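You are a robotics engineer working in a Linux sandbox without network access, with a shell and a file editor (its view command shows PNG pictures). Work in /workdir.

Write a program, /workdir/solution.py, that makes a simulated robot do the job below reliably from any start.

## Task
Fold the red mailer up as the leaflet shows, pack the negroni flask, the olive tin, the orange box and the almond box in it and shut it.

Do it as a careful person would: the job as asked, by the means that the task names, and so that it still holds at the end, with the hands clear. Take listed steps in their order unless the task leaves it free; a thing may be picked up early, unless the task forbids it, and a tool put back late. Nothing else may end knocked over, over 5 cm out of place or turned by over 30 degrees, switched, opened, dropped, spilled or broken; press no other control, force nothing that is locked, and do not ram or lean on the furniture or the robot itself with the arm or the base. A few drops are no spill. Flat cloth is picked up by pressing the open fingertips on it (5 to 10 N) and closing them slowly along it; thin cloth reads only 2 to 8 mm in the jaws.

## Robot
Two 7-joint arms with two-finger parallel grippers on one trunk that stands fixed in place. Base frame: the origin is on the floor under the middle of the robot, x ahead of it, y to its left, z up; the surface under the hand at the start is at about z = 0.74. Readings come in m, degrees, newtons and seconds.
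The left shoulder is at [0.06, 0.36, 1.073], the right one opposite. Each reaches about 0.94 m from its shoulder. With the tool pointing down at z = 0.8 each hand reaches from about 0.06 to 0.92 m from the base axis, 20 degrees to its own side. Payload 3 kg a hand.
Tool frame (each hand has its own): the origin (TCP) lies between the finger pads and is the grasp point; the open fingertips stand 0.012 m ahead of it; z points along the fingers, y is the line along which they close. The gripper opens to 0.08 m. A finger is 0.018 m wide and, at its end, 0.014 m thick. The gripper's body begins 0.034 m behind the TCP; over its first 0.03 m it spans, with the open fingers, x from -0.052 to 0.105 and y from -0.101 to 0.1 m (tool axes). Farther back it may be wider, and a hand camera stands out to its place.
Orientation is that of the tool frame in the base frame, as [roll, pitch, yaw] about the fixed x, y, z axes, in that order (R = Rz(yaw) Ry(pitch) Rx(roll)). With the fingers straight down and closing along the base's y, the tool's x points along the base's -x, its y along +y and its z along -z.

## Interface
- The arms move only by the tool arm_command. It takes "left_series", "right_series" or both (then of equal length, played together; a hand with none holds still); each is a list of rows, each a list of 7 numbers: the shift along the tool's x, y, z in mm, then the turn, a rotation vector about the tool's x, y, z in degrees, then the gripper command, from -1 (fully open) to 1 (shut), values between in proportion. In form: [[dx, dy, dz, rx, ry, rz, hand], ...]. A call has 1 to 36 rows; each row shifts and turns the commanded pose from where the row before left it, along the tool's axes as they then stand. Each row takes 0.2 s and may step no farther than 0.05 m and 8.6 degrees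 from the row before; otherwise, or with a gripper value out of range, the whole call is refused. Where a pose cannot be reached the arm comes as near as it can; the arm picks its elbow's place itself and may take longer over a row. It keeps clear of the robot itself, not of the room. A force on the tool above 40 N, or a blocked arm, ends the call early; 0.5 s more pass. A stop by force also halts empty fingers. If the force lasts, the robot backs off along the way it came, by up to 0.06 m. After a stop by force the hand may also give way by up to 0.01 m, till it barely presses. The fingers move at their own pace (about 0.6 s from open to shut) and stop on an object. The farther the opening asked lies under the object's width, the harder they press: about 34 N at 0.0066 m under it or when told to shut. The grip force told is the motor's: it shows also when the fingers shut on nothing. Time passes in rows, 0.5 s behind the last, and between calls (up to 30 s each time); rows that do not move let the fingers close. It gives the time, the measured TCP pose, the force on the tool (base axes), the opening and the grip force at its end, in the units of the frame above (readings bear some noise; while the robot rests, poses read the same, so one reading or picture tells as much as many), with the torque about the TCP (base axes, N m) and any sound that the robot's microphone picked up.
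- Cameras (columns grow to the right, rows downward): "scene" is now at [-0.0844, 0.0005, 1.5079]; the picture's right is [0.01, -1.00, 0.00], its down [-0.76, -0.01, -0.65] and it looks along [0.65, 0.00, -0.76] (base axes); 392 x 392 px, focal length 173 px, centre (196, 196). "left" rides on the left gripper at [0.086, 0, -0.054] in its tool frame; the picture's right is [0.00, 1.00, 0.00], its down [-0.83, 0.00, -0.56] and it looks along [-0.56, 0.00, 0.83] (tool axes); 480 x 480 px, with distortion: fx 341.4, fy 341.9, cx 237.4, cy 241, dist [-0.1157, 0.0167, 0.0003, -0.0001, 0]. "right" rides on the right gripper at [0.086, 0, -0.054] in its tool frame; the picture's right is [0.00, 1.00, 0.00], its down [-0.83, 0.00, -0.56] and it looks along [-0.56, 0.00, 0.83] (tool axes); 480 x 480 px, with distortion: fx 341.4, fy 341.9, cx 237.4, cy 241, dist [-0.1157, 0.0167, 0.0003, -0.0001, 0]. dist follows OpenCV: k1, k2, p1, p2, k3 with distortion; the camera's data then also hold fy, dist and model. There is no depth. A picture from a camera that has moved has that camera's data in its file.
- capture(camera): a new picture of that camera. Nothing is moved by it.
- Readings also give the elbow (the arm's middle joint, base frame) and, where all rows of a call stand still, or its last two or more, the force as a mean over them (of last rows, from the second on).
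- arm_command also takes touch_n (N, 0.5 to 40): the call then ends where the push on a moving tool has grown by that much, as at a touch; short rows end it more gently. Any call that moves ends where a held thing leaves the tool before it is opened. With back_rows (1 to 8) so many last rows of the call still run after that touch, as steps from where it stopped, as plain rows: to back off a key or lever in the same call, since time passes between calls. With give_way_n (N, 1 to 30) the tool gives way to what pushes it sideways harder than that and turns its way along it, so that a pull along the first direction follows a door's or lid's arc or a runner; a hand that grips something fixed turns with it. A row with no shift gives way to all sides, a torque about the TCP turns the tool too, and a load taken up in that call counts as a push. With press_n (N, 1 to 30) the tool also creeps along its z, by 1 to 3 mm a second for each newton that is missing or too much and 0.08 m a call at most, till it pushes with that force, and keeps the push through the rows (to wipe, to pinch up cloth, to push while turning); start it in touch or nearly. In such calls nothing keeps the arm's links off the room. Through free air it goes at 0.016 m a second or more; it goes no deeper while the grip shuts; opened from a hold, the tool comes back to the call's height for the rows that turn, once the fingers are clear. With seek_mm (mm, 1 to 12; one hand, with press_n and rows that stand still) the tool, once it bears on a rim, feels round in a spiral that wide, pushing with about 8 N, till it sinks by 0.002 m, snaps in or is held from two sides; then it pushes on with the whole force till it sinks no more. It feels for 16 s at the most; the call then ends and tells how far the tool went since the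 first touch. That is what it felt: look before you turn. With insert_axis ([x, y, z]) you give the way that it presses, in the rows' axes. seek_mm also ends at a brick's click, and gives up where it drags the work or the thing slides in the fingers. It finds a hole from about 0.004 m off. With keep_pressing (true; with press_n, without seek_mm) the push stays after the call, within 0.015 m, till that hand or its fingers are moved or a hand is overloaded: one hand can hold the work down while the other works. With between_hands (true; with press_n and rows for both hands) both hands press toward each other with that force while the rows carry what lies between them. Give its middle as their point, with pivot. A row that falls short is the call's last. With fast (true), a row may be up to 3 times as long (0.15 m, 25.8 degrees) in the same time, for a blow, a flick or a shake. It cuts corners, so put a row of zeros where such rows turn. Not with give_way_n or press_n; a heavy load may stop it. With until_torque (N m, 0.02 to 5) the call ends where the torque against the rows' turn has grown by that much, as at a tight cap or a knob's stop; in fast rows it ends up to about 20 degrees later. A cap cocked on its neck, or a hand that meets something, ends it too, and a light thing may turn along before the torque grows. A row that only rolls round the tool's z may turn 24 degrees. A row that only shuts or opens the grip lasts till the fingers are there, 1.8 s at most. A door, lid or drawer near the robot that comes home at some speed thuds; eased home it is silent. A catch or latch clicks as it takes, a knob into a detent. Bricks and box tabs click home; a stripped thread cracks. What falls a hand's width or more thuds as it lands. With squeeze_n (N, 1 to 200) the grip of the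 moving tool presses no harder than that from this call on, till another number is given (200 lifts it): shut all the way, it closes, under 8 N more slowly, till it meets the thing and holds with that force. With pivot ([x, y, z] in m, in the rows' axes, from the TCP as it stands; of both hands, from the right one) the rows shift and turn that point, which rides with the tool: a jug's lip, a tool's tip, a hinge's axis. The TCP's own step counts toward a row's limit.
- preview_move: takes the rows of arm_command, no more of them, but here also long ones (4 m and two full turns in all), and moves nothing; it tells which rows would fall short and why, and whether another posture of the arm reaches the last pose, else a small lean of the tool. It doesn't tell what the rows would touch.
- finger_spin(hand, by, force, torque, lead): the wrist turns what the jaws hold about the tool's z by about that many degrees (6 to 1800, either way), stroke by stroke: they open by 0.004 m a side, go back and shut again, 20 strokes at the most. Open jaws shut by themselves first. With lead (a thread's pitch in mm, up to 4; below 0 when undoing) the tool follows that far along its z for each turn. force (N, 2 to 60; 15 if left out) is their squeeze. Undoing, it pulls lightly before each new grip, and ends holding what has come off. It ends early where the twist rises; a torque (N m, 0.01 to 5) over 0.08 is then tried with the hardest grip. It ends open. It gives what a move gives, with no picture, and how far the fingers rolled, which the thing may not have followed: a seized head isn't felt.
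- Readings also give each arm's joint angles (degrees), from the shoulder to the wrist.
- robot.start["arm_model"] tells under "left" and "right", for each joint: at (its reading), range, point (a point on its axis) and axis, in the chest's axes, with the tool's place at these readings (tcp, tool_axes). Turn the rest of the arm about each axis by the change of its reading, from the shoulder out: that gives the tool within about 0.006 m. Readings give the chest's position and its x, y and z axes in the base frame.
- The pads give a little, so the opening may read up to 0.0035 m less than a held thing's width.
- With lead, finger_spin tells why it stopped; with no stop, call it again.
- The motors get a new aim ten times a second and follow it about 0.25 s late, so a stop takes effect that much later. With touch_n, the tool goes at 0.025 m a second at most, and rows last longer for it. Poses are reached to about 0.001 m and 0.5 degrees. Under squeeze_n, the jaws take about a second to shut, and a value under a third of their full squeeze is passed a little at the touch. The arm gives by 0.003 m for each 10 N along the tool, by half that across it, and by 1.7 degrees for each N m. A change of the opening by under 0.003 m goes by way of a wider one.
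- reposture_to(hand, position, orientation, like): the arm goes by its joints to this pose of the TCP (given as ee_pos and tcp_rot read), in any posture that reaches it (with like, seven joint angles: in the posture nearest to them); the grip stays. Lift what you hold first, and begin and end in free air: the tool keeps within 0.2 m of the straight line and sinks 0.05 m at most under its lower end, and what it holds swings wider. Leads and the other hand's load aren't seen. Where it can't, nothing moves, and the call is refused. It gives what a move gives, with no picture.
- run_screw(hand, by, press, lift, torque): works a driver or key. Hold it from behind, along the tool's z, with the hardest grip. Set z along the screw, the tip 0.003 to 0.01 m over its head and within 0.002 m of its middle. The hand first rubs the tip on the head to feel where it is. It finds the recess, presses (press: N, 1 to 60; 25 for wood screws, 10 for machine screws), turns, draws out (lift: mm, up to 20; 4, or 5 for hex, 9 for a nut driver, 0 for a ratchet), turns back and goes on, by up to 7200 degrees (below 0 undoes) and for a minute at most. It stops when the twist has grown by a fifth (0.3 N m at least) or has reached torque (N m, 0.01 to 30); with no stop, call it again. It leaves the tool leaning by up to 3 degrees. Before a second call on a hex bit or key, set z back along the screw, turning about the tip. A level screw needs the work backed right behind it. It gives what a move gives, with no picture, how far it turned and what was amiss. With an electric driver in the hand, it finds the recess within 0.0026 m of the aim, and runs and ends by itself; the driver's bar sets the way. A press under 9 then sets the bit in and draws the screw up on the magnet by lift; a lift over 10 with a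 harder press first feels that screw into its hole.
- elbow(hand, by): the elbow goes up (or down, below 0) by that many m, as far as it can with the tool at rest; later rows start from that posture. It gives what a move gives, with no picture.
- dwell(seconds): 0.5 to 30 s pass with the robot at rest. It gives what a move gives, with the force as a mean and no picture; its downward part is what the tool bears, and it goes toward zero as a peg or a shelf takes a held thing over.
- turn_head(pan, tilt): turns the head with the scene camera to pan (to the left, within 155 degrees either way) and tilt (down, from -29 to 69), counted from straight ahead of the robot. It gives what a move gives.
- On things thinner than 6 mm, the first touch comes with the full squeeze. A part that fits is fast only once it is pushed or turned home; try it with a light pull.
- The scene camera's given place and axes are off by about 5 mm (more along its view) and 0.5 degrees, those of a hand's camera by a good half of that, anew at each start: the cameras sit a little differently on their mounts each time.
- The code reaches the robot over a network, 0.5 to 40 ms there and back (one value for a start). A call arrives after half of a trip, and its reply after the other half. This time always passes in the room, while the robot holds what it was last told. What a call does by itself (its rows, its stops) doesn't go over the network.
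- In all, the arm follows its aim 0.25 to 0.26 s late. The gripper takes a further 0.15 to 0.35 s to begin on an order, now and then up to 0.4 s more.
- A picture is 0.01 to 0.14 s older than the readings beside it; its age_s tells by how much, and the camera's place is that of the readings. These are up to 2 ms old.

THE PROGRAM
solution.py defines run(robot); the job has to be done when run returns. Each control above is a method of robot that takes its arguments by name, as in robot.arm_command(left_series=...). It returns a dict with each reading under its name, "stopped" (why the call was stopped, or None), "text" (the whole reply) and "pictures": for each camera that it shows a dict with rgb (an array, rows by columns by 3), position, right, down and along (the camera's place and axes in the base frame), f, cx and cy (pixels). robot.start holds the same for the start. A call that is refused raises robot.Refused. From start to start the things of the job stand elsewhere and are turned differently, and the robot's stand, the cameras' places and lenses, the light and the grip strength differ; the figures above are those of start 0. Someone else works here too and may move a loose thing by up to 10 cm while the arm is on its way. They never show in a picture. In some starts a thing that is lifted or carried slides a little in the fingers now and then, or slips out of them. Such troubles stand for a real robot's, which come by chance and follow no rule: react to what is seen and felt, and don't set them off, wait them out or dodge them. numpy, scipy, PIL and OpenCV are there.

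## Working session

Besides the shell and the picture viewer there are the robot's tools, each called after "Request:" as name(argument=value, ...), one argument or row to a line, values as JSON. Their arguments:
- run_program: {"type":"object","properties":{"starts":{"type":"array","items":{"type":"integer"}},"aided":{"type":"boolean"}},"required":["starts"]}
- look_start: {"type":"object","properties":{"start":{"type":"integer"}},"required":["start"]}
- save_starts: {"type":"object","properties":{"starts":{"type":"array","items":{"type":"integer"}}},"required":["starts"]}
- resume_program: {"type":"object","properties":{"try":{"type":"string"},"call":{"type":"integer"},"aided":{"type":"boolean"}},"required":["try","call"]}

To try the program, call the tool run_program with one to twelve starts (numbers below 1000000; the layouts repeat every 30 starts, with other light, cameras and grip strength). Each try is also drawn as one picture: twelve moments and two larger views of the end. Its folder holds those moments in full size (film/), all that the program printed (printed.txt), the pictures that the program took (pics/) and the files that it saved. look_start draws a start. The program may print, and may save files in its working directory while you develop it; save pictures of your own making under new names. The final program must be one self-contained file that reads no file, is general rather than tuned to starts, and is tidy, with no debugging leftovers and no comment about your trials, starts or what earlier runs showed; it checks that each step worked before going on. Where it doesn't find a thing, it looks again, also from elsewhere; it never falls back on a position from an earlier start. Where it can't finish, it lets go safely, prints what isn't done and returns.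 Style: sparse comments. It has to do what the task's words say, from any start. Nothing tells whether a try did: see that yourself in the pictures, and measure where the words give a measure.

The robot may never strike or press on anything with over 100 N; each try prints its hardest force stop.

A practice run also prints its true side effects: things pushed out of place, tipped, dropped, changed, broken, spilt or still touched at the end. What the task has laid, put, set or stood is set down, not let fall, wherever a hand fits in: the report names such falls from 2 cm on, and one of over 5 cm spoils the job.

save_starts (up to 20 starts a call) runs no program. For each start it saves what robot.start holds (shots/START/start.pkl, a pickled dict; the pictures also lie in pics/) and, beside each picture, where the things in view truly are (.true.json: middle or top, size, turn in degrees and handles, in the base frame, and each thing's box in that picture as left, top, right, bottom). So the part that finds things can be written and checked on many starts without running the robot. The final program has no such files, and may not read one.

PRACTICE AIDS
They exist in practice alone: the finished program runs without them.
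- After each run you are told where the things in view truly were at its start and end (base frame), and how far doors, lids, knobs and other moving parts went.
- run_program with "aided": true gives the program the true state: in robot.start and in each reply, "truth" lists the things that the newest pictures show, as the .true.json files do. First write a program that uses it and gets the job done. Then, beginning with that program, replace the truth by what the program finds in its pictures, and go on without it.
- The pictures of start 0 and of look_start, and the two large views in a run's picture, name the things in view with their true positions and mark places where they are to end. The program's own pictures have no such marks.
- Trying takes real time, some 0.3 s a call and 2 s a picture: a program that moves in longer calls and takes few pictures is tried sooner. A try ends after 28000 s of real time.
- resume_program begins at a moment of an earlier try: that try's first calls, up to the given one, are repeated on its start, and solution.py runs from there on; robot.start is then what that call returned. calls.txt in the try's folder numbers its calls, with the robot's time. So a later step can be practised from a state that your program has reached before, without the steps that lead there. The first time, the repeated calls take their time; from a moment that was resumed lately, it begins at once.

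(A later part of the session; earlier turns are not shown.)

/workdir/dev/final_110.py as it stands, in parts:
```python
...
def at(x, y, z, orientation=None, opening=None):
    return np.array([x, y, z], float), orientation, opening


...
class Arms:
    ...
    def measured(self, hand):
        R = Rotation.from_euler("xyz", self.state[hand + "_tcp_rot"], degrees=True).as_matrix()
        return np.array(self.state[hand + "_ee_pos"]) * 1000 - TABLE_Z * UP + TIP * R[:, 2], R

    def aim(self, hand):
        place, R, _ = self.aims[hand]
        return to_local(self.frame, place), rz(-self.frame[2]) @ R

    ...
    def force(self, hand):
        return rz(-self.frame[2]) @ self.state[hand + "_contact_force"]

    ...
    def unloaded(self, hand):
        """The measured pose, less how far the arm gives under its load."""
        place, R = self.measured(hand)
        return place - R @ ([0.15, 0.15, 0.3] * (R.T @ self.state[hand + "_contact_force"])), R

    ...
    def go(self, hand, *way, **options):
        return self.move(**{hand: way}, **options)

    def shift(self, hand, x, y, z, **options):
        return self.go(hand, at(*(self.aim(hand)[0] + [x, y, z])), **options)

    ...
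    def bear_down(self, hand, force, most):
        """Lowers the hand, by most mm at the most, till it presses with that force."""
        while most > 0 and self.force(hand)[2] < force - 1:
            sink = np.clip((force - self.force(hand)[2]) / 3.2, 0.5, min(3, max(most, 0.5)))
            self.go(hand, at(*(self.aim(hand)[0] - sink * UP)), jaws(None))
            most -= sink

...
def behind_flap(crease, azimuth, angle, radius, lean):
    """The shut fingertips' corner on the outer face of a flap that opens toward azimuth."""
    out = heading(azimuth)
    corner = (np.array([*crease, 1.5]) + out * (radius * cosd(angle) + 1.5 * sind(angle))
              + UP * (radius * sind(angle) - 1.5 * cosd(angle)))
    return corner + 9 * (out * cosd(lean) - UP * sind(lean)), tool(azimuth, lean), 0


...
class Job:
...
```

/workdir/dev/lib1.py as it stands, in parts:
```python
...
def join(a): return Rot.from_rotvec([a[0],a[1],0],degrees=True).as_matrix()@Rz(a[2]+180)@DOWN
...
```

View /workdir/dev/v.png

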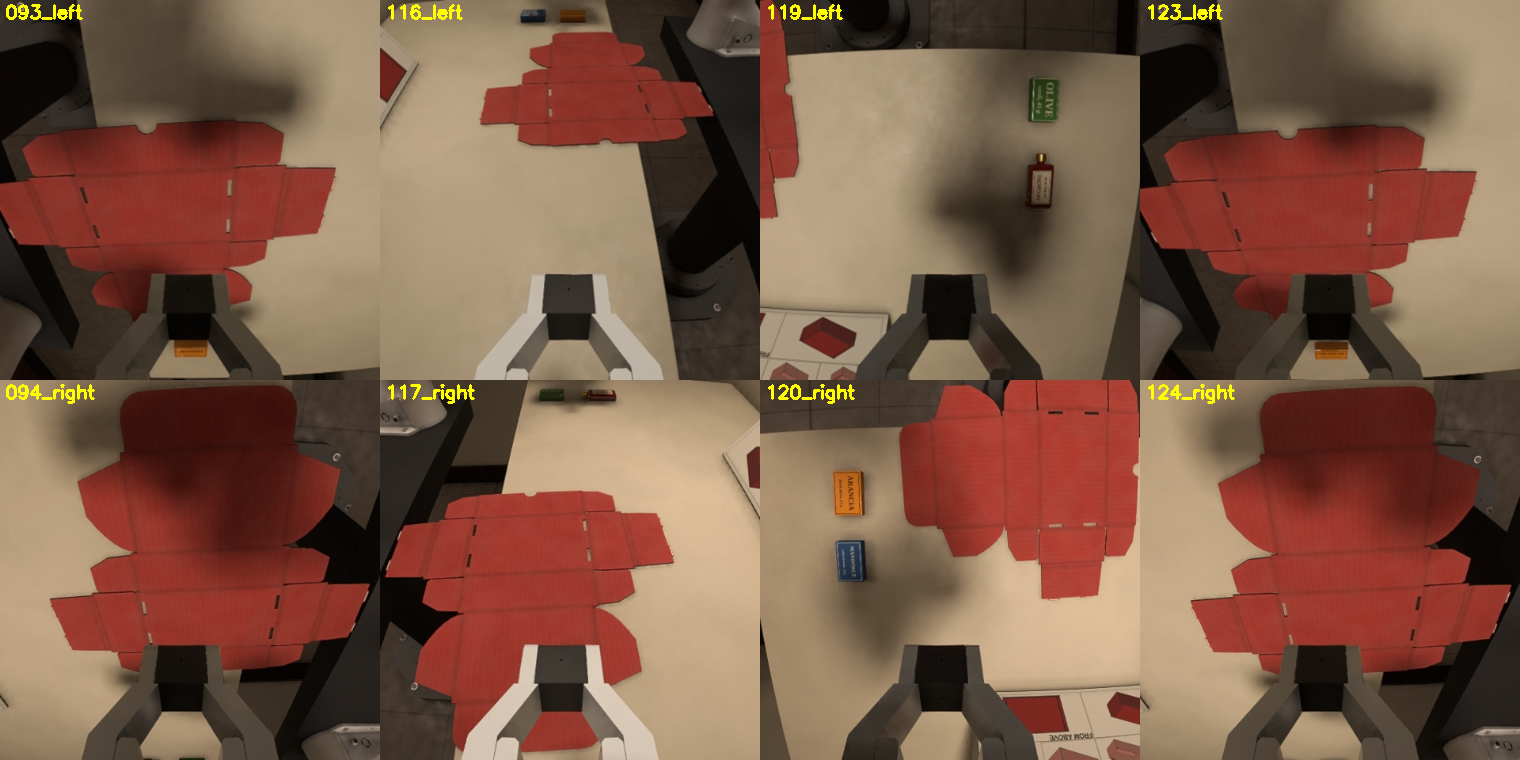

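```bash
cd /workdir && cat > solution.py <<'E'
def run(robot):
    print(robot.start["text"][:1500])
    for i in range(4):
        q = robot.arm_command(left_series=[[0,0,0,0,0,0,1]]*2)
        print(q["clock"], q["right_ee_pos"], q["right_contact_force"], q["stopped"])
E
```

```text
(no output)
```

Request:
resume_program(
  try="110_start232",
  call=86,
  aided=true,
)

```text
start 232: the program ran to its end; ended at 115 s after 4 calls; force stops 0; side effects: parcel is still touched; picture: runs/111_start232/film.png
truly, at the start (base frame, m): red mailer middle [0.557, -0.022, 0.741], turned -168.0 degrees; negroni flask middle [0.416, 0.327, 0.749], turned 128.0 degrees; red mailer inside top [0.558, -0.026, 0.743], turned -168.0 degrees; olive tin middle [0.64, 0.282, 0.749], turned -6.0 degrees; orange box middle [0.397, -0.211, 0.749], turned 54.0 degrees; almond box middle [0.386, -0.331, 0.75], turned 0.0 degrees; red mailer right lid wing middle [0.488, -0.218, 0.741], turned to 0.0 degrees (shut 90.0, open 0.0); red mailer tuck flap middle [0.612, -0.275, 0.741], turned to -0.0 degrees (shut 90.0, open 0.0); red mailer lid middle [0.594, -0.193, 0.741], turned to -0.0 degrees (shut 90.0, open 0.0); red mailer left front ear middle [0.657, 0.089, 0.741], turned to -0.0 degrees (shut 90.0, open 0.0); red mailer right back ear middle [0.457, -0.133, 0.741], turned to 0.0 degrees (shut 90.0, open 0.0); red mailer front wall middle [0.538, 0.064, 0.741], turned to 0.0 degrees (shut 90.0, open 0.0); red mailer back wall middle [0.576, -0.109, 0.741], turned to -0.0 degrees (shut 90.0, open 0.0); red mailer left outer wall middle [0.682, 0.005, 0.741], turned to -0.0 degrees (shut 90.0, open 0.0); red mailer left lid wing middle [0.701,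 -0.171, 0.741], turned to 0.0 degrees (shut 90.0, open 0.0); red mailer left wall top middle [0.714, 0.012, 0.741], turned to 0.0 degrees (shut 90.0, open 0.0)
truly, at the end (base frame, m): red mailer middle [0.392, -0.081, 0.741], turned -177.0 degrees; negroni flask middle [0.545, 0.455, 0.749], turned -179.0 degrees; red mailer inside top [0.393, -0.085, 0.743], turned -177.0 degrees; olive tin middle [0.412, 0.455, 0.749], turned 0.0 degrees; orange box middle [0.436, -0.454, 0.749], turned 0.0 degrees; almond box middle [0.547, -0.455, 0.75], turned 0.0 degrees; red mailer back wall middle [0.397, -0.17, 0.741], turned to 0.1 degrees (shut 90.0, open 0.0); red mailer right front ear middle [0.267, -0.001, 0.741], turned to 0.0 degrees (shut 90.0, open 0.0); red mailer front wall middle [0.388, 0.007, 0.741], turned to 0.0 degrees (shut 90.0, open 0.0); red mailer left outer wall middle [0.52, -0.074, 0.742], turned to 0.0 degrees (shut 90.0, open 0.0); red mailer left back ear middle [0.518, -0.161, 0.742], turned to 0.1 degrees (shut 90.0, open 0.0); red mailer right outer wall middle [0.265, -0.088, 0.741], turned to -0.3 degrees (shut 90.0, open 0.0); red mailer right back ear middle [0.276, -0.175, 0.742], turned to 0.1 degrees (shut 90.0, open 0.0); red mailer left wall top middle [0.553, -0.072, 0.742], turned to 0.0 degrees (shut 90.0, open 0.0); red mailer lid middle [0.402, -0.256, 0.742], turned to 0.0 degrees (shut 90.0, open 0.0); red mailer left front ear middle [0.508, 0.013, 0.742], turned to 0.1 degrees (shut 90.0, open 0.0)
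truly, parts that move: red mailer right lid wing turns from 90 (shut) to 0 (open) degrees: 0 at the start, 0 to 0.2 on the way, 0.2 at the end; red mailer tuck flap turns from 90 (shut) to 0 (open) degrees: -0 at the start, -0 to 0.2 on the way, 0.2 at the end; red mailer lid turns from 90 (shut) to 0 (open) degrees: -0 at the start, -0 to -0 on the way, 0 at the end; red mailer left front ear turns from 90 (shut) to 0 (open) degrees: -0 at the start, -0 to 0.1 on the way, 0.1 at the end; red mailer right back ear turns from 90 (shut) to 0 (open) degrees: 0 at the start, 0 to 0.1 on the way, 0.1 at the end; red mailer front wall turns from 90 (shut) to 0 (open) degrees: 0 at the start, 0 to 0 on the way, 0 at the end; red mailer back wall turns from 90 (shut) to 0 (open) degrees: -0 at the start, -0 to 0.1 on the way, 0.1 at the end; red mailer left outer wall turns from 90 (shut) to 0 (open) degrees: -0 at the start, -0 to -0 on the way, 0 at the end
clock: 111.0
left_ee_pos: [0.296, 0.0561, 0.8098]
left_tcp_rot: [-179.9, 18.1, 93.2]
left_contact_force: [-1.1, -0.2, 0.1]
left_moment: [-0.02, 0.02, 0.0]
left_grip_width: 0.0
left_grasp_force: 17.8
left_joint angles: [32.3, 12.8, 28.2, 152.8, 92.9, 2.4, -120.2]
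left_elbow: [0.16, 0.2527, 1.3614]
right_ee_pos: [0.4034, -0.1023, 0.7579]
right_tcp_rot: [-179.9, 33.3, -86.4]
right_contact_force: [-4.5, 1.0, 17.0]
right_moment: [-0.01, 0.22, -0.04]
right_grip_width: 0.0803
right_grasp_force: 0.0
right_joint angles: [33.0, 23.9, 1.0, 142.6, 99.0, 28.3, -155.4]
right_elbow: [0.228, -0.2497, 1.3297]
right joints allow a turn about the tool's z of: [270.0, -50.0]
chest position: [-0.0001, -0.0, 1.0732]
chest axes: [[1.0, 0.0, 0.0003], [0.0, 1.0, -0.0001], [-0.0003, 0.0001, 1.0]]
head pan, tilt: [2.9, 56.1]
111.9 [0.4034, -0.1023, 0.7579] [-4.3, 1.8, 18.4] None
112.8 [0.4034, -0.1023, 0.7579] [-4.6, -0.3, 17.6] None
113.7 [0.4034, -0.1023, 0.7579] [-3.1, -0.3, 17.9] None
114.6 [0.4034, -0.1023, 0.7579] [-3.4, 0.7, 17.9] None
```

```bash
cd /workdir && cp solution.py dev/x_print.py && dev/b final; for d in runs/108_start2*; do grep -E "fold_front" $d/trace.txt | head -12 | cut -c1-150; done
```

```text
87 fold_front:1095 L[429 55 216]F[0 0 0]w0 box[389 -82 1]-179t0 
88 fold_front:1095 R[430 -274 214]F[1 0 0]w0 box[389 -82 1]-179t0 
89 fold_front:1103 L[91 -140 60]F[-1 0 0]w0 R[-9 39 61]F[1 1 0]w80 box[0 -1 1]+0t0 
90 hold_flat:1079<fold_front:1104 R[-12 15 14]F[1 0 0]w80 box[0 -1 1]+0t0 
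91 hold_flat:1080<fold_front:1104 R[-13 16 8]F[0 0 1]w80 box[-1 -1 0]+0t0 
92 hold_flat:1081<fold_front:1104 R[-13 16 8]F[3 -2 15]w80 box[-1 -1 0]+0t0 
93 hold_flat:1082<fold_front:1104 R[-13 16 8]F[4 -1 17]w80 box[-1 -1 0]+0t0 
94 fold_front:1105 L[89 -121 -19]F[0 -2 0]w0 R[-13 16 8]F[3 0 16]w80 box[-1 -1 0]+0t0 
95 fold_front:1106 L[68 -44 44]F[2 -3 2]w0 R[-16 18 8]F[-3 4 16]w80 box[-3 1 0]+0t0 fw=118 
96 fold_front:1107 L[68 -23 25]F[1 -10 18]w0 R[-15 18 8]F[-2 3 16]w80 box[-3 1 0]+0t0 fw=149 lfe=-34 rfe=-34 
97 fold_front:1108 L[68 -21 21]F[-1 -4 8]w0 R[-15 18 8]F[-2 3 16]w80 box[-3 1 0]+0t0 fw=155 lfe=-57 rfe=-57 
98 fold_front:1109 L[69 -86 46]F[0 1 0]w0 R[-15 18 8]F[-1 3 17]w80 box[-3 1 0]+0t0 fw=85 lfe=-27 rfe=-27 
95 fold_front:1095 L[430 79 215]F[-1 0 0]w0 box[423 -31 1]-180t0 
96 fold_front:1095 R[428 -247 214]F[0 0 -1]w0 box[423 -31 1]-180t0 
97 fold_front:1103 L[77 -141 60]F[0 -1 0]w0 R[-8 41 60]F[0 0 0]w80 box[0 -1 1]+0t0 
98 hold_flat:1079<fold_front:1104 R[-12 15 13]F[1 1 0]w80 box[0 -1 1]+0t0 
99 hold_flat:1080<fold_front:1104 R[-13 15 9]F[1 0 0]w80 box[0 -1 1]+0t0 
100 hold_flat:1081<fold_front:1104 R[-13 14 8]F[1 1 14]w80 box[0 -1 0]+0t0 
101 hold_flat:1082<fold_front:1104 R[-13 14 8]F[1 1 17]w80 box[0 -1 0]+0t0 
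102 hold_flat:1082<fold_front:1104 R[-13 14 8]F[1 1 15]w80 box[0 -1 0]+0t0 
103 hold_flat:1082<fold_front:1104 R[-13 14 8]F[2 2 19]w80 box[0 -1 0]+0t0 
104 fold_front:1105 L[77 -121 -21]F[3 -7 -1]w0 R[-13 15 8]F[1 2 19]w80 box[0 -1 0]+0t0 
105 fold_front:1106 L[71 -44 42]F[0 -3 1]w0 R[-13 15 8]F[1 2 19]w80 box[0 -1 0]+0t0 fw=120 
106 fold_front:1107 L[71 -23 23]F[5 -8 16]w0 R[-13 15 8]F[-2 3 17]w80 box[0 0 0]+0t0 fw=152 lfe=-45 rfe=-45 
94 fold_front:1095 L[432 55 216]F[-1 0 1]w0 box[388 -77 1]+179t0 
95 fold_front:1095 R[434 -273 214]F[0 -1 -1]w0 box[388 -77 1]+179t0 
96 fold_front:1103 L[90 -142 60]F[-1 -1 0]w0 R[-11 39 58]F[1 -1 0]w80 box[0 -1 1]-0t0 
97 hold_flat:1079<fold_front:1104 R[-12 16 16]F[-1 0 0]w80 box[0 -1 1]-0t0 
98 hold_flat:1080<fold_front:1104 R[-12 16 8]F[-1 1 -1]w80 box[0 -1 0]-0t0 
99 hold_flat:1081<fold_front:1104 R[-13 15 8]F[-2 4 10]w80 box[-1 -2 0]-0t0 
100 hold_flat:1082<fold_front:1104 R[-13 15 8]F[-1 4 16]w80 box[-1 -2 0]-0t0 
101 hold_flat:1082<fold_front:1104 R[-13 15 8]F[3 3 20]w80 box[-1 -2 0]-0t0 
102 fold_front:1105 L[91 -122 -20]F[2 -7 0]w0 R[-13 15 8]F[3 4 21]w80 box[-1 -2 0]-0t0 
103 fold_front:1106 L[70 -44 41]F[0 -4 2]w0 R[-14 16 8]F[0 4 20]w80 box[-1 -1 0]-0t0 fw=122 
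104 fold_front:1107 L[70 -24 23]F[3 -13 14]w0 R[-14 16 8]F[0 5 20]w80 box[-1 -1 0]+1t0 fw=152 lfe=-43 rfe=-43 
105 fold_front:1108 L[70 -22 20]F[2 -7 8]w0 R[-14 16 8]F[0 6 20]w80 box[-1 -1 0]+1t0 fw=156 lfe=-63 rfe=-61 
```

```bash
cd /workdir && cp dev/x_print.py solution.py && cat >> solution.py <<'E'
    robot.capture(camera="scene")
E
```

```text
(no output)
```

Request:
resume_program(
  try="110_start232",
  call=87,
  aided=true,
)

```text
start 232: the program ran to its end; ended at 117 s after 5 calls; force stops 1, the hardest at 40 N; side effects: parcel is still touched; picture: runs/112_start232/film.png
truly, at the start (base frame, m): red mailer middle [0.557, -0.022, 0.741], turned -168.0 degrees; negroni flask middle [0.416, 0.327, 0.749], turned 128.0 degrees; red mailer inside top [0.558, -0.026, 0.743], turned -168.0 degrees; olive tin middle [0.64, 0.282, 0.749], turned -6.0 degrees; orange box middle [0.397, -0.211, 0.749], turned 54.0 degrees; almond box middle [0.386, -0.331, 0.75], turned 0.0 degrees; red mailer right lid wing middle [0.488, -0.218, 0.741], turned to 0.0 degrees (shut 90.0, open 0.0); red mailer tuck flap middle [0.612, -0.275, 0.741], turned to -0.0 degrees (shut 90.0, open 0.0); red mailer lid middle [0.594, -0.193, 0.741], turned to -0.0 degrees (shut 90.0, open 0.0); red mailer left front ear middle [0.657, 0.089, 0.741], turned to -0.0 degrees (shut 90.0, open 0.0); red mailer right back ear middle [0.457, -0.133, 0.741], turned to 0.0 degrees (shut 90.0, open 0.0); red mailer front wall middle [0.538, 0.064, 0.741], turned to 0.0 degrees (shut 90.0, open 0.0); red mailer back wall middle [0.576, -0.109, 0.741], turned to -0.0 degrees (shut 90.0, open 0.0); red mailer left outer wall middle [0.682, 0.005, 0.741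], turned to -0.0 degrees (shut 90.0, open 0.0); red mailer left lid wing middle [0.701, -0.171, 0.741], turned to 0.0 degrees (shut 90.0, open 0.0); red mailer left wall top middle [0.714, 0.012, 0.741], turned to 0.0 degrees (shut 90.0, open 0.0)
truly, at the end (base frame, m): red mailer middle [0.393, -0.082, 0.741], turned -177.0 degrees; negroni flask middle [0.545, 0.455, 0.749], turned -179.0 degrees; red mailer inside top [0.393, -0.086, 0.743], turned -177.0 degrees; olive tin middle [0.412, 0.455, 0.749], turned 0.0 degrees; orange box middle [0.436, -0.454, 0.749], turned 0.0 degrees; almond box middle [0.547, -0.455, 0.75], turned 0.0 degrees; red mailer right front ear middle [0.267, -0.002, 0.742], turned to 0.0 degrees (shut 90.0, open 0.0); red mailer back wall middle [0.398, -0.171, 0.742], turned to 0.0 degrees (shut 90.0, open 0.0); red mailer front wall middle [0.387, 0.006, 0.742], turned to 1.0 degrees (shut 90.0, open 0.0); red mailer left outer wall middle [0.521, -0.075, 0.742], turned to 0.0 degrees (shut 90.0, open 0.0); red mailer left back ear middle [0.519, -0.162, 0.742], turned to 0.2 degrees (shut 90.0, open 0.0); red mailer right outer wall middle [0.265, -0.09, 0.741], turned to -0.3 degrees (shut 90.0, open 0.0); red mailer right wall top middle [0.232, -0.092, 0.741], turned to 0.0 degrees (shut 90.0, open 0.0); red mailer right back ear middle [0.277, -0.176, 0.742], turned to 0.1 degrees (shut 90.0, open 0.0); red mailer lid middle [0.403, -0.257, 0.742], turned to -0.0 degrees (shut 90.0, open 0.0); red mailer left front ear middle [0.508, 0.012, 0.742], turned to 0.1 degrees (shut 90.0, open 0.0)
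truly, parts that move: red mailer right lid wing turns from 90 (shut) to 0 (open) degrees: 0 at the start, 0 to 0 on the way, 0 at the end; red mailer tuck flap turns from 90 (shut) to 0 (open) degrees: -0 at the start, -0 to -0 on the way, -0 at the end; red mailer lid turns from 90 (shut) to 0 (open) degrees: -0 at the start, -0 to -0 on the way, -0 at the end; red mailer left front ear turns from 90 (shut) to 0 (open) degrees: -0 at the start, -0 to 0.1 on the way, 0.1 at the end; red mailer right back ear turns from 90 (shut) to 0 (open) degrees: 0 at the start, 0 to 0.1 on the way, 0.1 at the end; red mailer front wall turns from 90 (shut) to 0 (open) degrees: 0 at the start, 0 to 1 on the way, 1 at the end; red mailer back wall turns from 90 (shut) to 0 (open) degrees: -0 at the start, -0 to -0 on the way, 0 at the end; red mailer left outer wall turns from 90 (shut) to 0 (open) degrees: -0 at the start, -0 to -0 on the way, 0 at the end
clock: 113.1
left_ee_pos: [0.2954, 0.0379, 0.7325]
left_tcp_rot: [-179.9, 18.1, 93.7]
left_contact_force: [-0.9, -0.1, 0.1]
left_moment: [-0.03, 0.04, 0.0]
left_grip_width: 0.0
left_grasp_force: 17.8
left_joint angles: [48.1, 29.4, 10.7, 138.0, 127.6, 4.6, -156.8]
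left_elbow: [0.201, 0.1827, 1.3044]
right_ee_pos: [0.4036, -0.1023, 0.7583]
right_tcp_rot: [-179.9, 33.3, -86.4]
right_contact_force: [-0.7, 0.0, 0.3]
right_moment: [-0.01, 0.05, -0.02]
right_grip_width: 0.0803
right_grasp_force: 0.0
right_joint angles: [33.0, 23.8, 1.0, 142.6, 98.9, 28.2, -155.2]
right_elbow: [0.227, -0.2497, 1.3297]
left joints allow a turn about the tool's z of: [70.0, -320.0]
chest position: [0.0003, -0.0001, 1.0732]
chest axes: [[1.0, 0.0, -0.0001], [0.0, 1.0, -0.0001], [0.0001, 0.0001, 1.0]]
head pan, tilt: [2.9, 56.1]
stops so far: 1, the hardest at 40 N
stopped in row 7 (right hand): the force on the tool passed its limit at 40 N (the readings are from after the stop); the commanded pose is now the measured one
114.0 [0.4035, -0.1023, 0.7583] [-0.2, 0.4, 1.5] None
114.9 [0.4035, -0.1023, 0.7583] [-0.5, -1.7, 0.6] None
115.8 [0.4035, -0.1023, 0.7583] [1.0, -1.6, 0.9] None
116.7 [0.4035, -0.1023, 0.7583] [0.6, -0.7, 1.0] None
```

```bash
cd /workdir && dev/b final; ls runs/112*/pics | tail -4
```

```text
113_scene.json
113_scene.png
```

```bash
cd /workdir && cmp solution.py dev/final_110.py && echo "solution == final_110"
cat > dev/x_hold.py <<'E'

def run(robot):
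    job = Job(robot); arms = job.arms
    arms.aims = {"left": (*arms.measured("left"), 0), "right": (*arms.unloaded("right"), 80)}
    arms.frame = job.mailer = np.array([392., -81., -176.6])
    x = arms.aim("left")[0][0]
    def push(angle, radius=50):
        crease = np.interp(angle, [15, 70], [x, 70]), -59
        return behind_flap(crease, 270, angle, radius, np.interp(angle, [60, 120], [18, 22]))
    for step in (15, 7, 15, 7, 25):
        out = []
        for i in range(8):
            for way in ([at(x, -138, 0), push(-18, 68), push(-18, 56)], [push(-18, 68), at(x, -138, 0), at(x, -140, 60)]):
                try:
                    arms.go("left", *way, step=step)
                    out.append(f"{np.linalg.norm(arms.force('right')):.0f}")
                except Failed as e:
                    out.append("STOP" + str(e)[10:30])
                    arms.go("left", way[-1], step=7)
                    arms.shift("right", 0, 0, -4, step=1.6)
                    arms.bear_down("right", 18, 4)
        print(step, " ".join(out))
E
cat src/[a-e]_*.py dev/x_hold.py > solution.py
```

```text
solution == final_110
```

Request:
resume_program(
  try="110_start232",
  call=86,
  aided=true,
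)

```text
start 232: the program ran to its end; ended at 314 s after 80 calls; force stops 0; side effects: parcel is still touched; picture: runs/113_start232/film.png
truly, at the start (base frame, m): red mailer middle [0.557, -0.022, 0.741], turned -168.0 degrees; negroni flask middle [0.416, 0.327, 0.749], turned 128.0 degrees; red mailer inside top [0.558, -0.026, 0.743], turned -168.0 degrees; olive tin middle [0.64, 0.282, 0.749], turned -6.0 degrees; orange box middle [0.397, -0.211, 0.749], turned 54.0 degrees; almond box middle [0.386, -0.331, 0.75], turned 0.0 degrees; red mailer right lid wing middle [0.488, -0.218, 0.741], turned to 0.0 degrees (shut 90.0, open 0.0); red mailer tuck flap middle [0.612, -0.275, 0.741], turned to -0.0 degrees (shut 90.0, open 0.0); red mailer lid middle [0.594, -0.193, 0.741], turned to -0.0 degrees (shut 90.0, open 0.0); red mailer left front ear middle [0.657, 0.089, 0.741], turned to -0.0 degrees (shut 90.0, open 0.0); red mailer right back ear middle [0.457, -0.133, 0.741], turned to 0.0 degrees (shut 90.0, open 0.0); red mailer front wall middle [0.538, 0.064, 0.741], turned to 0.0 degrees (shut 90.0, open 0.0); red mailer back wall middle [0.576, -0.109, 0.741], turned to -0.0 degrees (shut 90.0, open 0.0); red mailer left outer wall middle [0.682, 0.005, 0.741], turned to -0.0 degrees (shut 90.0, open 0.0); red mailer left lid wing middle [0.701, -0.171, 0.741], turned to 0.0 degrees (shut 90.0, open 0.0); red mailer left wall top middle [0.714, 0.012, 0.741], turned to 0.0 degrees (shut 90.0, open 0.0)
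truly, at the end (base frame, m): red mailer middle [0.394, -0.082, 0.741], turned -177.0 degrees; negroni flask middle [0.545, 0.455, 0.749], turned -179.0 degrees; red mailer inside top [0.394, -0.086, 0.743], turned -177.0 degrees; olive tin middle [0.412, 0.455, 0.749], turned 0.0 degrees; orange box middle [0.436, -0.454, 0.749], turned 0.0 degrees; almond box middle [0.547, -0.455, 0.75], turned 0.0 degrees; red mailer back wall middle [0.399, -0.17, 0.742], turned to 0.1 degrees (shut 90.0, open 0.0); red mailer right front ear middle [0.268, -0.002, 0.742], turned to 0.0 degrees (shut 90.0, open 0.0); red mailer front wall middle [0.388, 0.006, 0.742], turned to 1.4 degrees (shut 90.0, open 0.0); red mailer left outer wall middle [0.522, -0.074, 0.742], turned to 0.0 degrees (shut 90.0, open 0.0); red mailer left back ear middle [0.52, -0.161, 0.742], turned to 0.1 degrees (shut 90.0, open 0.0); red mailer right outer wall middle [0.266, -0.089, 0.741], turned to -0.4 degrees (shut 90.0, open 0.0); red mailer right back ear middle [0.278, -0.176, 0.741], turned to 0.1 degrees (shut 90.0, open 0.0); red mailer lid middle [0.404, -0.257, 0.742], turned to -0.1 degrees (shut 90.0, open 0.0); red mailer left front ear middle [0.509, 0.013, 0.742], turned to 0.0 degrees (shut 90.0, open 0.0); red mailer right wall top middle [0.233, -0.091, 0.741], turned to -0.0 degrees (shut 90.0, open 0.0)
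truly, parts that move: red mailer right lid wing turns from 90 (shut) to 0 (open) degrees: 0 at the start, 0 to 0 on the way, 0 at the end; red mailer tuck flap turns from 90 (shut) to 0 (open) degrees: -0 at the start, -0 to -0 on the way, -0 at the end; red mailer lid turns from 90 (shut) to 0 (open) degrees: -0 at the start, -0.1 to -0 on the way, -0.1 at the end; red mailer left front ear turns from 90 (shut) to 0 (open) degrees: -0 at the start, -0 to 0.1 on the way, 0 at the end; red mailer right back ear turns from 90 (shut) to 0 (open) degrees: 0 at the start, 0 to 0.1 on the way, 0.1 at the end; red mailer front wall turns from 90 (shut) to 0 (open) degrees: 0 at the start, 0 to 1.4 on the way, 1.4 at the end; red mailer back wall turns from 90 (shut) to 0 (open) degrees: -0 at the start, -0 to 0.1 on the way, 0.1 at the end; red mailer left outer wall turns from 90 (shut) to 0 (open) degrees: -0 at the start, -0 to -0 on the way, 0 at the end
15 19 18 18 18 19 19 18 17 20 19 18 18 19 17 18 19
7 18 17 19 18 18 18 17 18 18 19 18 17 18 17 17 17
15 16 17 17 18 18 16 16 16 18 17 16 16 17 16 17 15
7 16 16 17 17 18 17 17 18 16 17 18 18 17 17 17 16
25 18 17 17 16 17 17 16 17 17 16 17 17 17 18 16 16
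```

```bash
cd /workdir && dev/b final && cmp solution.py dev/final_110.py && echo restored
```

```text
restored
```

```bash
cd /workdir && for d in runs/108_start2*; do echo == $d; grep -E -A1 "drag:|left the tool" $d/trace.txt | cut -c1-170 | head -40; done; cat dev/xd.py | head -40
```

```text
== runs/108_start211
270 bring:948<lay_in:1377 R[250 -1 36]F[0 0 0]w0 box[0 -1 0]-0t0 STOP stopped in row 7 (right hand): the held thing left the tool; the commanded pose is now the
271 rise:890<pack_one:1395 R[250 -2 89]F[0 0 0]w0 box[0 -1 0]-0t0 
--
323 bring:948<lay_in:1377 R[279 -26 36]F[-1 1 0]w0 box[0 -1 0]-0t0 STOP stopped in row 9 (right hand): the held thing left the tool; the commanded pose is now the
324 rise:890<pack_one:1395 R[282 -27 90]F[1 1 1]w0 box[0 -1 0]-0t0 
== runs/108_start222
== runs/108_start225
31 bring:948<put_aside:980 L[543 455 35]F[0 -1 0]w0 box[494 -79 0]-89t0 STOP stopped in row 9 (left hand): the held thing left the tool; the commanded pose is now the 
32 put_aside:985 L[543 455 35]F[0 1 0]w76 box[494 -79 0]-89t0 

def run(robot):
    robot=_Robot(robot); job=_H['job']=Job(robot); arms=job.arms
    job.survey(); arms.frame=ROOM
    for name in THINGS:
        hand='left' if job.things[name][1]>0 else 'right'; m=SIDE[hand]; az=-90*m; way=heading(az)
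        x,y,_=job.things[name]
        arms.go(hand,at(x,y,130,tool(180,4),0)); job.look(hand)
        c=lambda: np.array(_T()[name]['centre'])*1000*[1,1,0]
        out=[]
        for key,R,lift,force in (('flat',tool(180),0,5),('f12',tool(180,12),2,5),('diag20',tool(180,20,180+45*m),6,5),('diag20/2',tool(180,20,180+45*m),6,2.5),('side20',tool(180,20,az),5,5),
                            ('o28',tool(az+180,28,az),4,5),('o58',tool(az+180,58,az),7.6,5),('o58/10',tool(az+180,58,az),7.6,10)):
            p0=c(); place=p0+(THINGS[name][2]+lift)*UP
            try:
                arms.go(hand,at(*(place+40*UP),R,0),at(*(place+8*UP)),step=25)
                arms.go(hand,at(*(place-5*UP)),step=3,touch_n=2)
                arms.bear_down(hand,force,4); f0=arms.force(hand)
                arms.shift(hand,*(20*way),step=8); f1=arms.force(hand)
                arms.shift(hand,0,0,40)
                out.append(f"{key}: {(c()-p0)@way:.0f}mm N{f0[2]:.0f}>{f1[2]:.0f} T{-f1@way:.1f}")
            except Failed as e:
                out.append(f'{key}: {str(e)[:40]}'); arms.shift(hand,0,0,40)
        print(name,'; '.join(out)); job.rise(hand,130)
```

Request:
run_program(
  starts=[240,241,242,243,244,245,246,247,248,249,250,251],
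)

```text
start 240: the program ran to its end; ended at 646 s after 382 calls; force stops 0; side effects: none; picture: runs/114_start240/film.png
truly, at the start (base frame, m): red mailer middle [0.696, -0.077, 0.741], turned 114.0 degrees; negroni flask middle [0.589, 0.377, 0.749], turned -108.0 degrees; red mailer inside top [0.692, -0.078, 0.743], turned 114.0 degrees; olive tin middle [0.703, 0.253, 0.749], turned 22.0 degrees; orange box middle [0.607, -0.485, 0.749], turned 102.0 degrees; almond box middle [0.62, -0.364, 0.75], turned 73.0 degrees; red mailer left lid wing middle [0.579, -0.248, 0.741], turned to 0.0 degrees (shut 90.0, open 0.0); red mailer right inner wall middle [0.617, 0.099, 0.741], turned to 0.0 degrees (shut 90.0, open 0.0); red mailer tuck flap middle [0.46, -0.183, 0.741], turned to -0.0 degrees (shut 90.0, open 0.0); red mailer right wall top middle [0.63, 0.07, 0.741], turned to 0.0 degrees (shut 90.0, open 0.0); red mailer lid middle [0.536, -0.149, 0.741], turned to -0.0 degrees (shut 90.0, open 0.0); red mailer left back ear middle [0.666, -0.223, 0.741], turned to 0.0 degrees (shut 90.0, open 0.0); red mailer right outer wall middle [0.644, 0.04, 0.741], turned to -0.0 degrees (shut 90.0, open 0.0); red mailer right front ear middle [0.726, 0.069, 0.741], turned to -0.0 degrees (shut 90.0, open 0.0); red mailer back wall middle [0.615, -0.113, 0.741], turned to -0.0 degrees (shut 90.0, open 0.0); red mailer right back ear middle [0.567, -0.002, 0.741], turned to 0.0 degrees (shut 90.0, open 0.0)
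truly, at the end (base frame, m): red mailer left wall top middle [0.597, 0.086, 0.801], turned to 83.1 degrees (shut 90.0, open 0.0); red mailer left lid wing middle [0.597, 0.076, 0.776], turned to 93.1 degrees (shut 90.0, open 0.0); red mailer left outer wall middle [0.597, 0.089, 0.771], turned to 89.6 degrees (shut 90.0, open 0.0); red mailer left inner wall middle [0.597, 0.082, 0.772], turned to 96.2 degrees (shut 90.0, open 0.0); red mailer right wall top middle [0.594, -0.105, 0.801], turned to 80.2 degrees (shut 90.0, open 0.0); red mailer lid middle [0.596, -0.01, 0.798], turned to 91.0 degrees (shut 90.0, open 0.0); red mailer right outer wall middle [0.594, -0.108, 0.771], turned to 89.6 degrees (shut 90.0, open 0.0); red mailer front wall middle [0.536, -0.009, 0.771], turned to 89.1 degrees (shut 90.0, open 0.0); red mailer tuck flap middle [0.539, -0.009, 0.77], turned to 88.6 degrees (shut 90.0, open 0.0); red mailer right inner wall middle [0.594, -0.101, 0.773], turned to 99.0 degrees (shut 90.0, open 0.0); red mailer back wall middle [0.654, -0.011, 0.771], turned to 91.3 degrees (shut 90.0, open 0.0)
truly, parts that move: red mailer left lid wing turns from 90 (shut) to 0 (open) degrees: 0 at the start, -13.3 to 172 on the way, 93.1 at the end; red mailer right inner wall turns from 90 (shut) to 0 (open) degrees: 0 at the start, 0 to 109.9 on the way, 99 at the end; red mailer tuck flap turns from 90 (shut) to 0 (open) degrees: -0 at the start, -0 to 115.5 on the way, 88.6 at the end; red mailer right wall top turns from 90 (shut) to 0 (open) degrees: 0 at the start, 0 to 93.8 on the way, 80.2 at the end; red mailer lid turns from 90 (shut) to 0 (open) degrees: -0 at the start, -3.9 to 91 on the way, 91 at the end; red mailer left back ear turns from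 90 (shut) to 0 (open) degrees: 0 at the start, -30.1 to 152.7 on the way, 89.5 at the end; red mailer right outer wall turns from 90 (shut) to 0 (open) degrees: -0 at the start, -0.5 to 90.5 on the way, 89.6 at the end; red mailer right front ear turns from 90 (shut) to 0 (open) degrees: -0 at the start, -54 to 149.1 on the way, 89.5 at the end
The mailer is folded, packed and shut.

start 241: the program ran to its end; ended at 397 s after 234 calls; force stops 1, the hardest at 40 N; side effects: none; picture: runs/114_start241/film.png
truly, at the start (base frame, m): red mailer middle [0.524, 0.119, 0.741], turned -124.0 degrees; negroni flask middle [0.482, 0.385, 0.749], turned 120.0 degrees; red mailer inside top [0.527, 0.117, 0.743], turned -124.0 degrees; olive tin middle [0.627, 0.371, 0.749], turned 56.0 degrees; orange box middle [0.628, -0.357, 0.749], turned -168.0 degrees; almond box middle [0.502, -0.233, 0.75], turned 27.0 degrees; red mailer left front ear middle [0.518, 0.268, 0.741], turned to -0.0 degrees (shut 90.0, open 0.0); red mailer left outer wall middle [0.595, 0.226, 0.741], turned to -0.0 degrees (shut 90.0, open 0.0); red mailer left wall top middle [0.613, 0.253, 0.741], turned to 0.0 degrees (shut 90.0, open 0.0); red mailer left inner wall middle [0.631, 0.28, 0.741], turned to 0.0 degrees (shut 90.0, open 0.0); red mailer front wall middle [0.45, 0.168, 0.741], turned to 0.0 degrees (shut 90.0, open 0.0); red mailer right lid wing middle [0.61, -0.069, 0.741], turned to 0.0 degrees (shut 90.0, open 0.0); red mailer right back ear middle [0.529, -0.03, 0.741], turned to 0.0 degrees (shut 90.0, open 0.0); red mailer right inner wall middle [0.416, -0.041, 0.741], turned to 0.0 degrees (shut 90.0, open 0.0); red mailer left back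 ear middle [0.663, 0.171, 0.741], turned to 0.0 degrees (shut 90.0, open 0.0); red mailer right wall top middle [0.434, -0.014, 0.741], turned to 0.0 degrees (shut 90.0, open 0.0)
truly, at the end (base frame, m): red mailer middle [0.427, 0.153, 0.742], turned -179.0 degrees; negroni flask middle [0.544, 0.454, 0.749], turned 180.0 degrees; red mailer inside top [0.427, 0.149, 0.743], turned -179.0 degrees; olive tin middle [0.671, 0.455, 0.749], turned 0.0 degrees; orange box middle [0.547, -0.455, 0.749], turned 180.0 degrees; almond box middle [0.425, -0.457, 0.75], turned 0.0 degrees; red mailer left front ear middle [0.547, 0.224, 0.768], turned to -1.4 degrees (shut 90.0, open 0.0); red mailer front wall middle [0.426, 0.222, 0.769], turned to 69.8 degrees (shut 90.0, open 0.0); red mailer left inner wall middle [0.62, 0.156, 0.742], turned to -0.0 degrees (shut 90.0, open 0.0); red mailer left wall top middle [0.588, 0.156, 0.742], turned to 1.1 degrees (shut 90.0, open 0.0); red mailer back wall middle [0.428, 0.065, 0.742], turned to -0.0 degrees (shut 90.0, open 0.0); red mailer left outer wall middle [0.555, 0.155, 0.742], turned to 0.0 degrees (shut 90.0, open 0.0); red mailer left back ear middle [0.549, 0.068, 0.742], turned to 0.6 degrees (shut 90.0, open 0.0); red mailer lid middle [0.429, -0.022, 0.742], turned to 0.1 degrees (shut 90.0, open 0.0); red mailer right front ear middle [0.305, 0.22, 0.768], turned to 0.0 degrees (shut 90.0, open 0.0); red mailer left lid wing middle [0.538, -0.022, 0.742], turned to 0.8 degrees (shut 90.0, open 0.0)
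truly, parts that move: red mailer left front ear turns from 90 (shut) to 0 (open) degrees: -0 at the start, -3.2 to 0.1 on the way, -1.4 at the end; red mailer left outer wall turns from 90 (shut) to 0 (open) degrees: -0 at the start, -0.1 to 0.5 on the way, 0 at the end; red mailer left wall top turns from 90 (shut) to 0 (open) degrees: 0 at the start, 0 to 1.1 on the way, 1.1 at the end; red mailer left inner wall turns from 90 (shut) to 0 (open) degrees: 0 at the start, 0 to 0 on the way, -0 at the end; red mailer front wall turns from 90 (shut) to 0 (open) degrees: 0 at the start, 0 to 131.3 on the way, 69.8 at the end; red mailer right lid wing turns from 90 (shut) to 0 (open) degrees: 0 at the start, 0 to 0.3 on the way, 0.2 at the end; red mailer right back ear turns from 90 (shut) to 0 (open) degrees: 0 at the start, 0 to 0.1 on the way, 0.1 at the end; red mailer right inner wall turns from 90 (shut) to 0 (open) degrees: 0 at the start, 0 to 0 on the way, 0 at the end
Trouble: stopped in row 9 (right hand): the force on the tool passed its limit at 40 N (the readings are from after the stop); the commanded pose is now the measured one
Trouble while letting go: the left hand fell short of its aim
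Trouble: the left hand fell short of its aim
Trouble while letting go: the left hand fell short of its aim
Trouble: the finger has missed the back wall
Trouble: the finger has missed the back wall
Trouble: the finger has missed the back wall
Not done: fold the back wall; fold the right side; fold the left side; pack the four things; fold the lid's tuck flap; fold the lid's right wing; fold the lid's left wing; shut the lid.

start 242: the program ran to its end; ended at 657 s after 383 calls; force stops 0; side effects: none; picture: runs/114_start242/film.png
truly, at the start (base frame, m): red mailer middle [0.454, -0.107, 0.741], turned -91.0 degrees; negroni flask middle [0.492, 0.258, 0.749], turned -28.0 degrees; red mailer inside top [0.458, -0.107, 0.743], turned -91.0 degrees; olive tin middle [0.633, 0.197, 0.749], turned 147.0 degrees; orange box middle [0.477, -0.438, 0.749], turned -59.0 degrees; almond box middle [0.674, -0.434, 0.75], turned 10.0 degrees; red mailer right inner wall middle [0.45, -0.3, 0.741], turned to 0.0 degrees (shut 90.0, open 0.0); red mailer right wall top middle [0.451, -0.268, 0.741], turned to 0.0 degrees (shut 90.0, open 0.0); red mailer right back ear middle [0.539, -0.23, 0.741], turned to 0.0 degrees (shut 90.0, open 0.0); red mailer right outer wall middle [0.452, -0.235, 0.741], turned to -0.0 degrees (shut 90.0, open 0.0); red mailer right lid wing middle [0.629, -0.219, 0.741], turned to 0.0 degrees (shut 90.0, open 0.0); red mailer right front ear middle [0.365, -0.226, 0.741], turned to -0.0 degrees (shut 90.0, open 0.0); red mailer left inner wall middle [0.459, 0.086, 0.741], turned to 0.0 degrees (shut 90.0, open 0.0); red mailer left wall top middle [0.458, 0.054, 0.741], turned to 0.0 degrees (shut 90.0, open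 0.0); red mailer left back ear middle [0.544, 0.012, 0.741], turned to 0.0 degrees (shut 90.0, open 0.0); red mailer left outer wall middle [0.457, 0.021, 0.741], turned to -0.0 degrees (shut 90.0, open 0.0)
truly, at the end (base frame, m): red mailer middle [0.578, -0.011, 0.741], turned -91.0 degrees; red mailer left wall top middle [0.58, 0.084, 0.801], turned to 80.8 degrees (shut 90.0, open 0.0); red mailer left lid wing middle [0.579, 0.075, 0.776], turned to 92.6 degrees (shut 90.0, open 0.0); red mailer left outer wall middle [0.58, 0.087, 0.771], turned to 89.6 degrees (shut 90.0, open 0.0); red mailer left inner wall middle [0.58, 0.08, 0.773], turned to 98.4 degrees (shut 90.0, open 0.0); red mailer right wall top middle [0.577, -0.106, 0.801], turned to 81.6 degrees (shut 90.0, open 0.0); red mailer lid middle [0.578, -0.011, 0.798], turned to 91.0 degrees (shut 90.0, open 0.0); red mailer right outer wall middle [0.577, -0.11, 0.771], turned to 89.6 degrees (shut 90.0, open 0.0); red mailer front wall middle [0.519, -0.01, 0.771], turned to 89.0 degrees (shut 90.0, open 0.0); red mailer tuck flap middle [0.522, -0.01, 0.77], turned to 88.6 degrees (shut 90.0, open 0.0); red mailer back wall middle [0.636, -0.012, 0.771], turned to 91.3 degrees (shut 90.0, open 0.0); leaflet middle [0.906, -0.024, 0.873], turned -88.0 degrees
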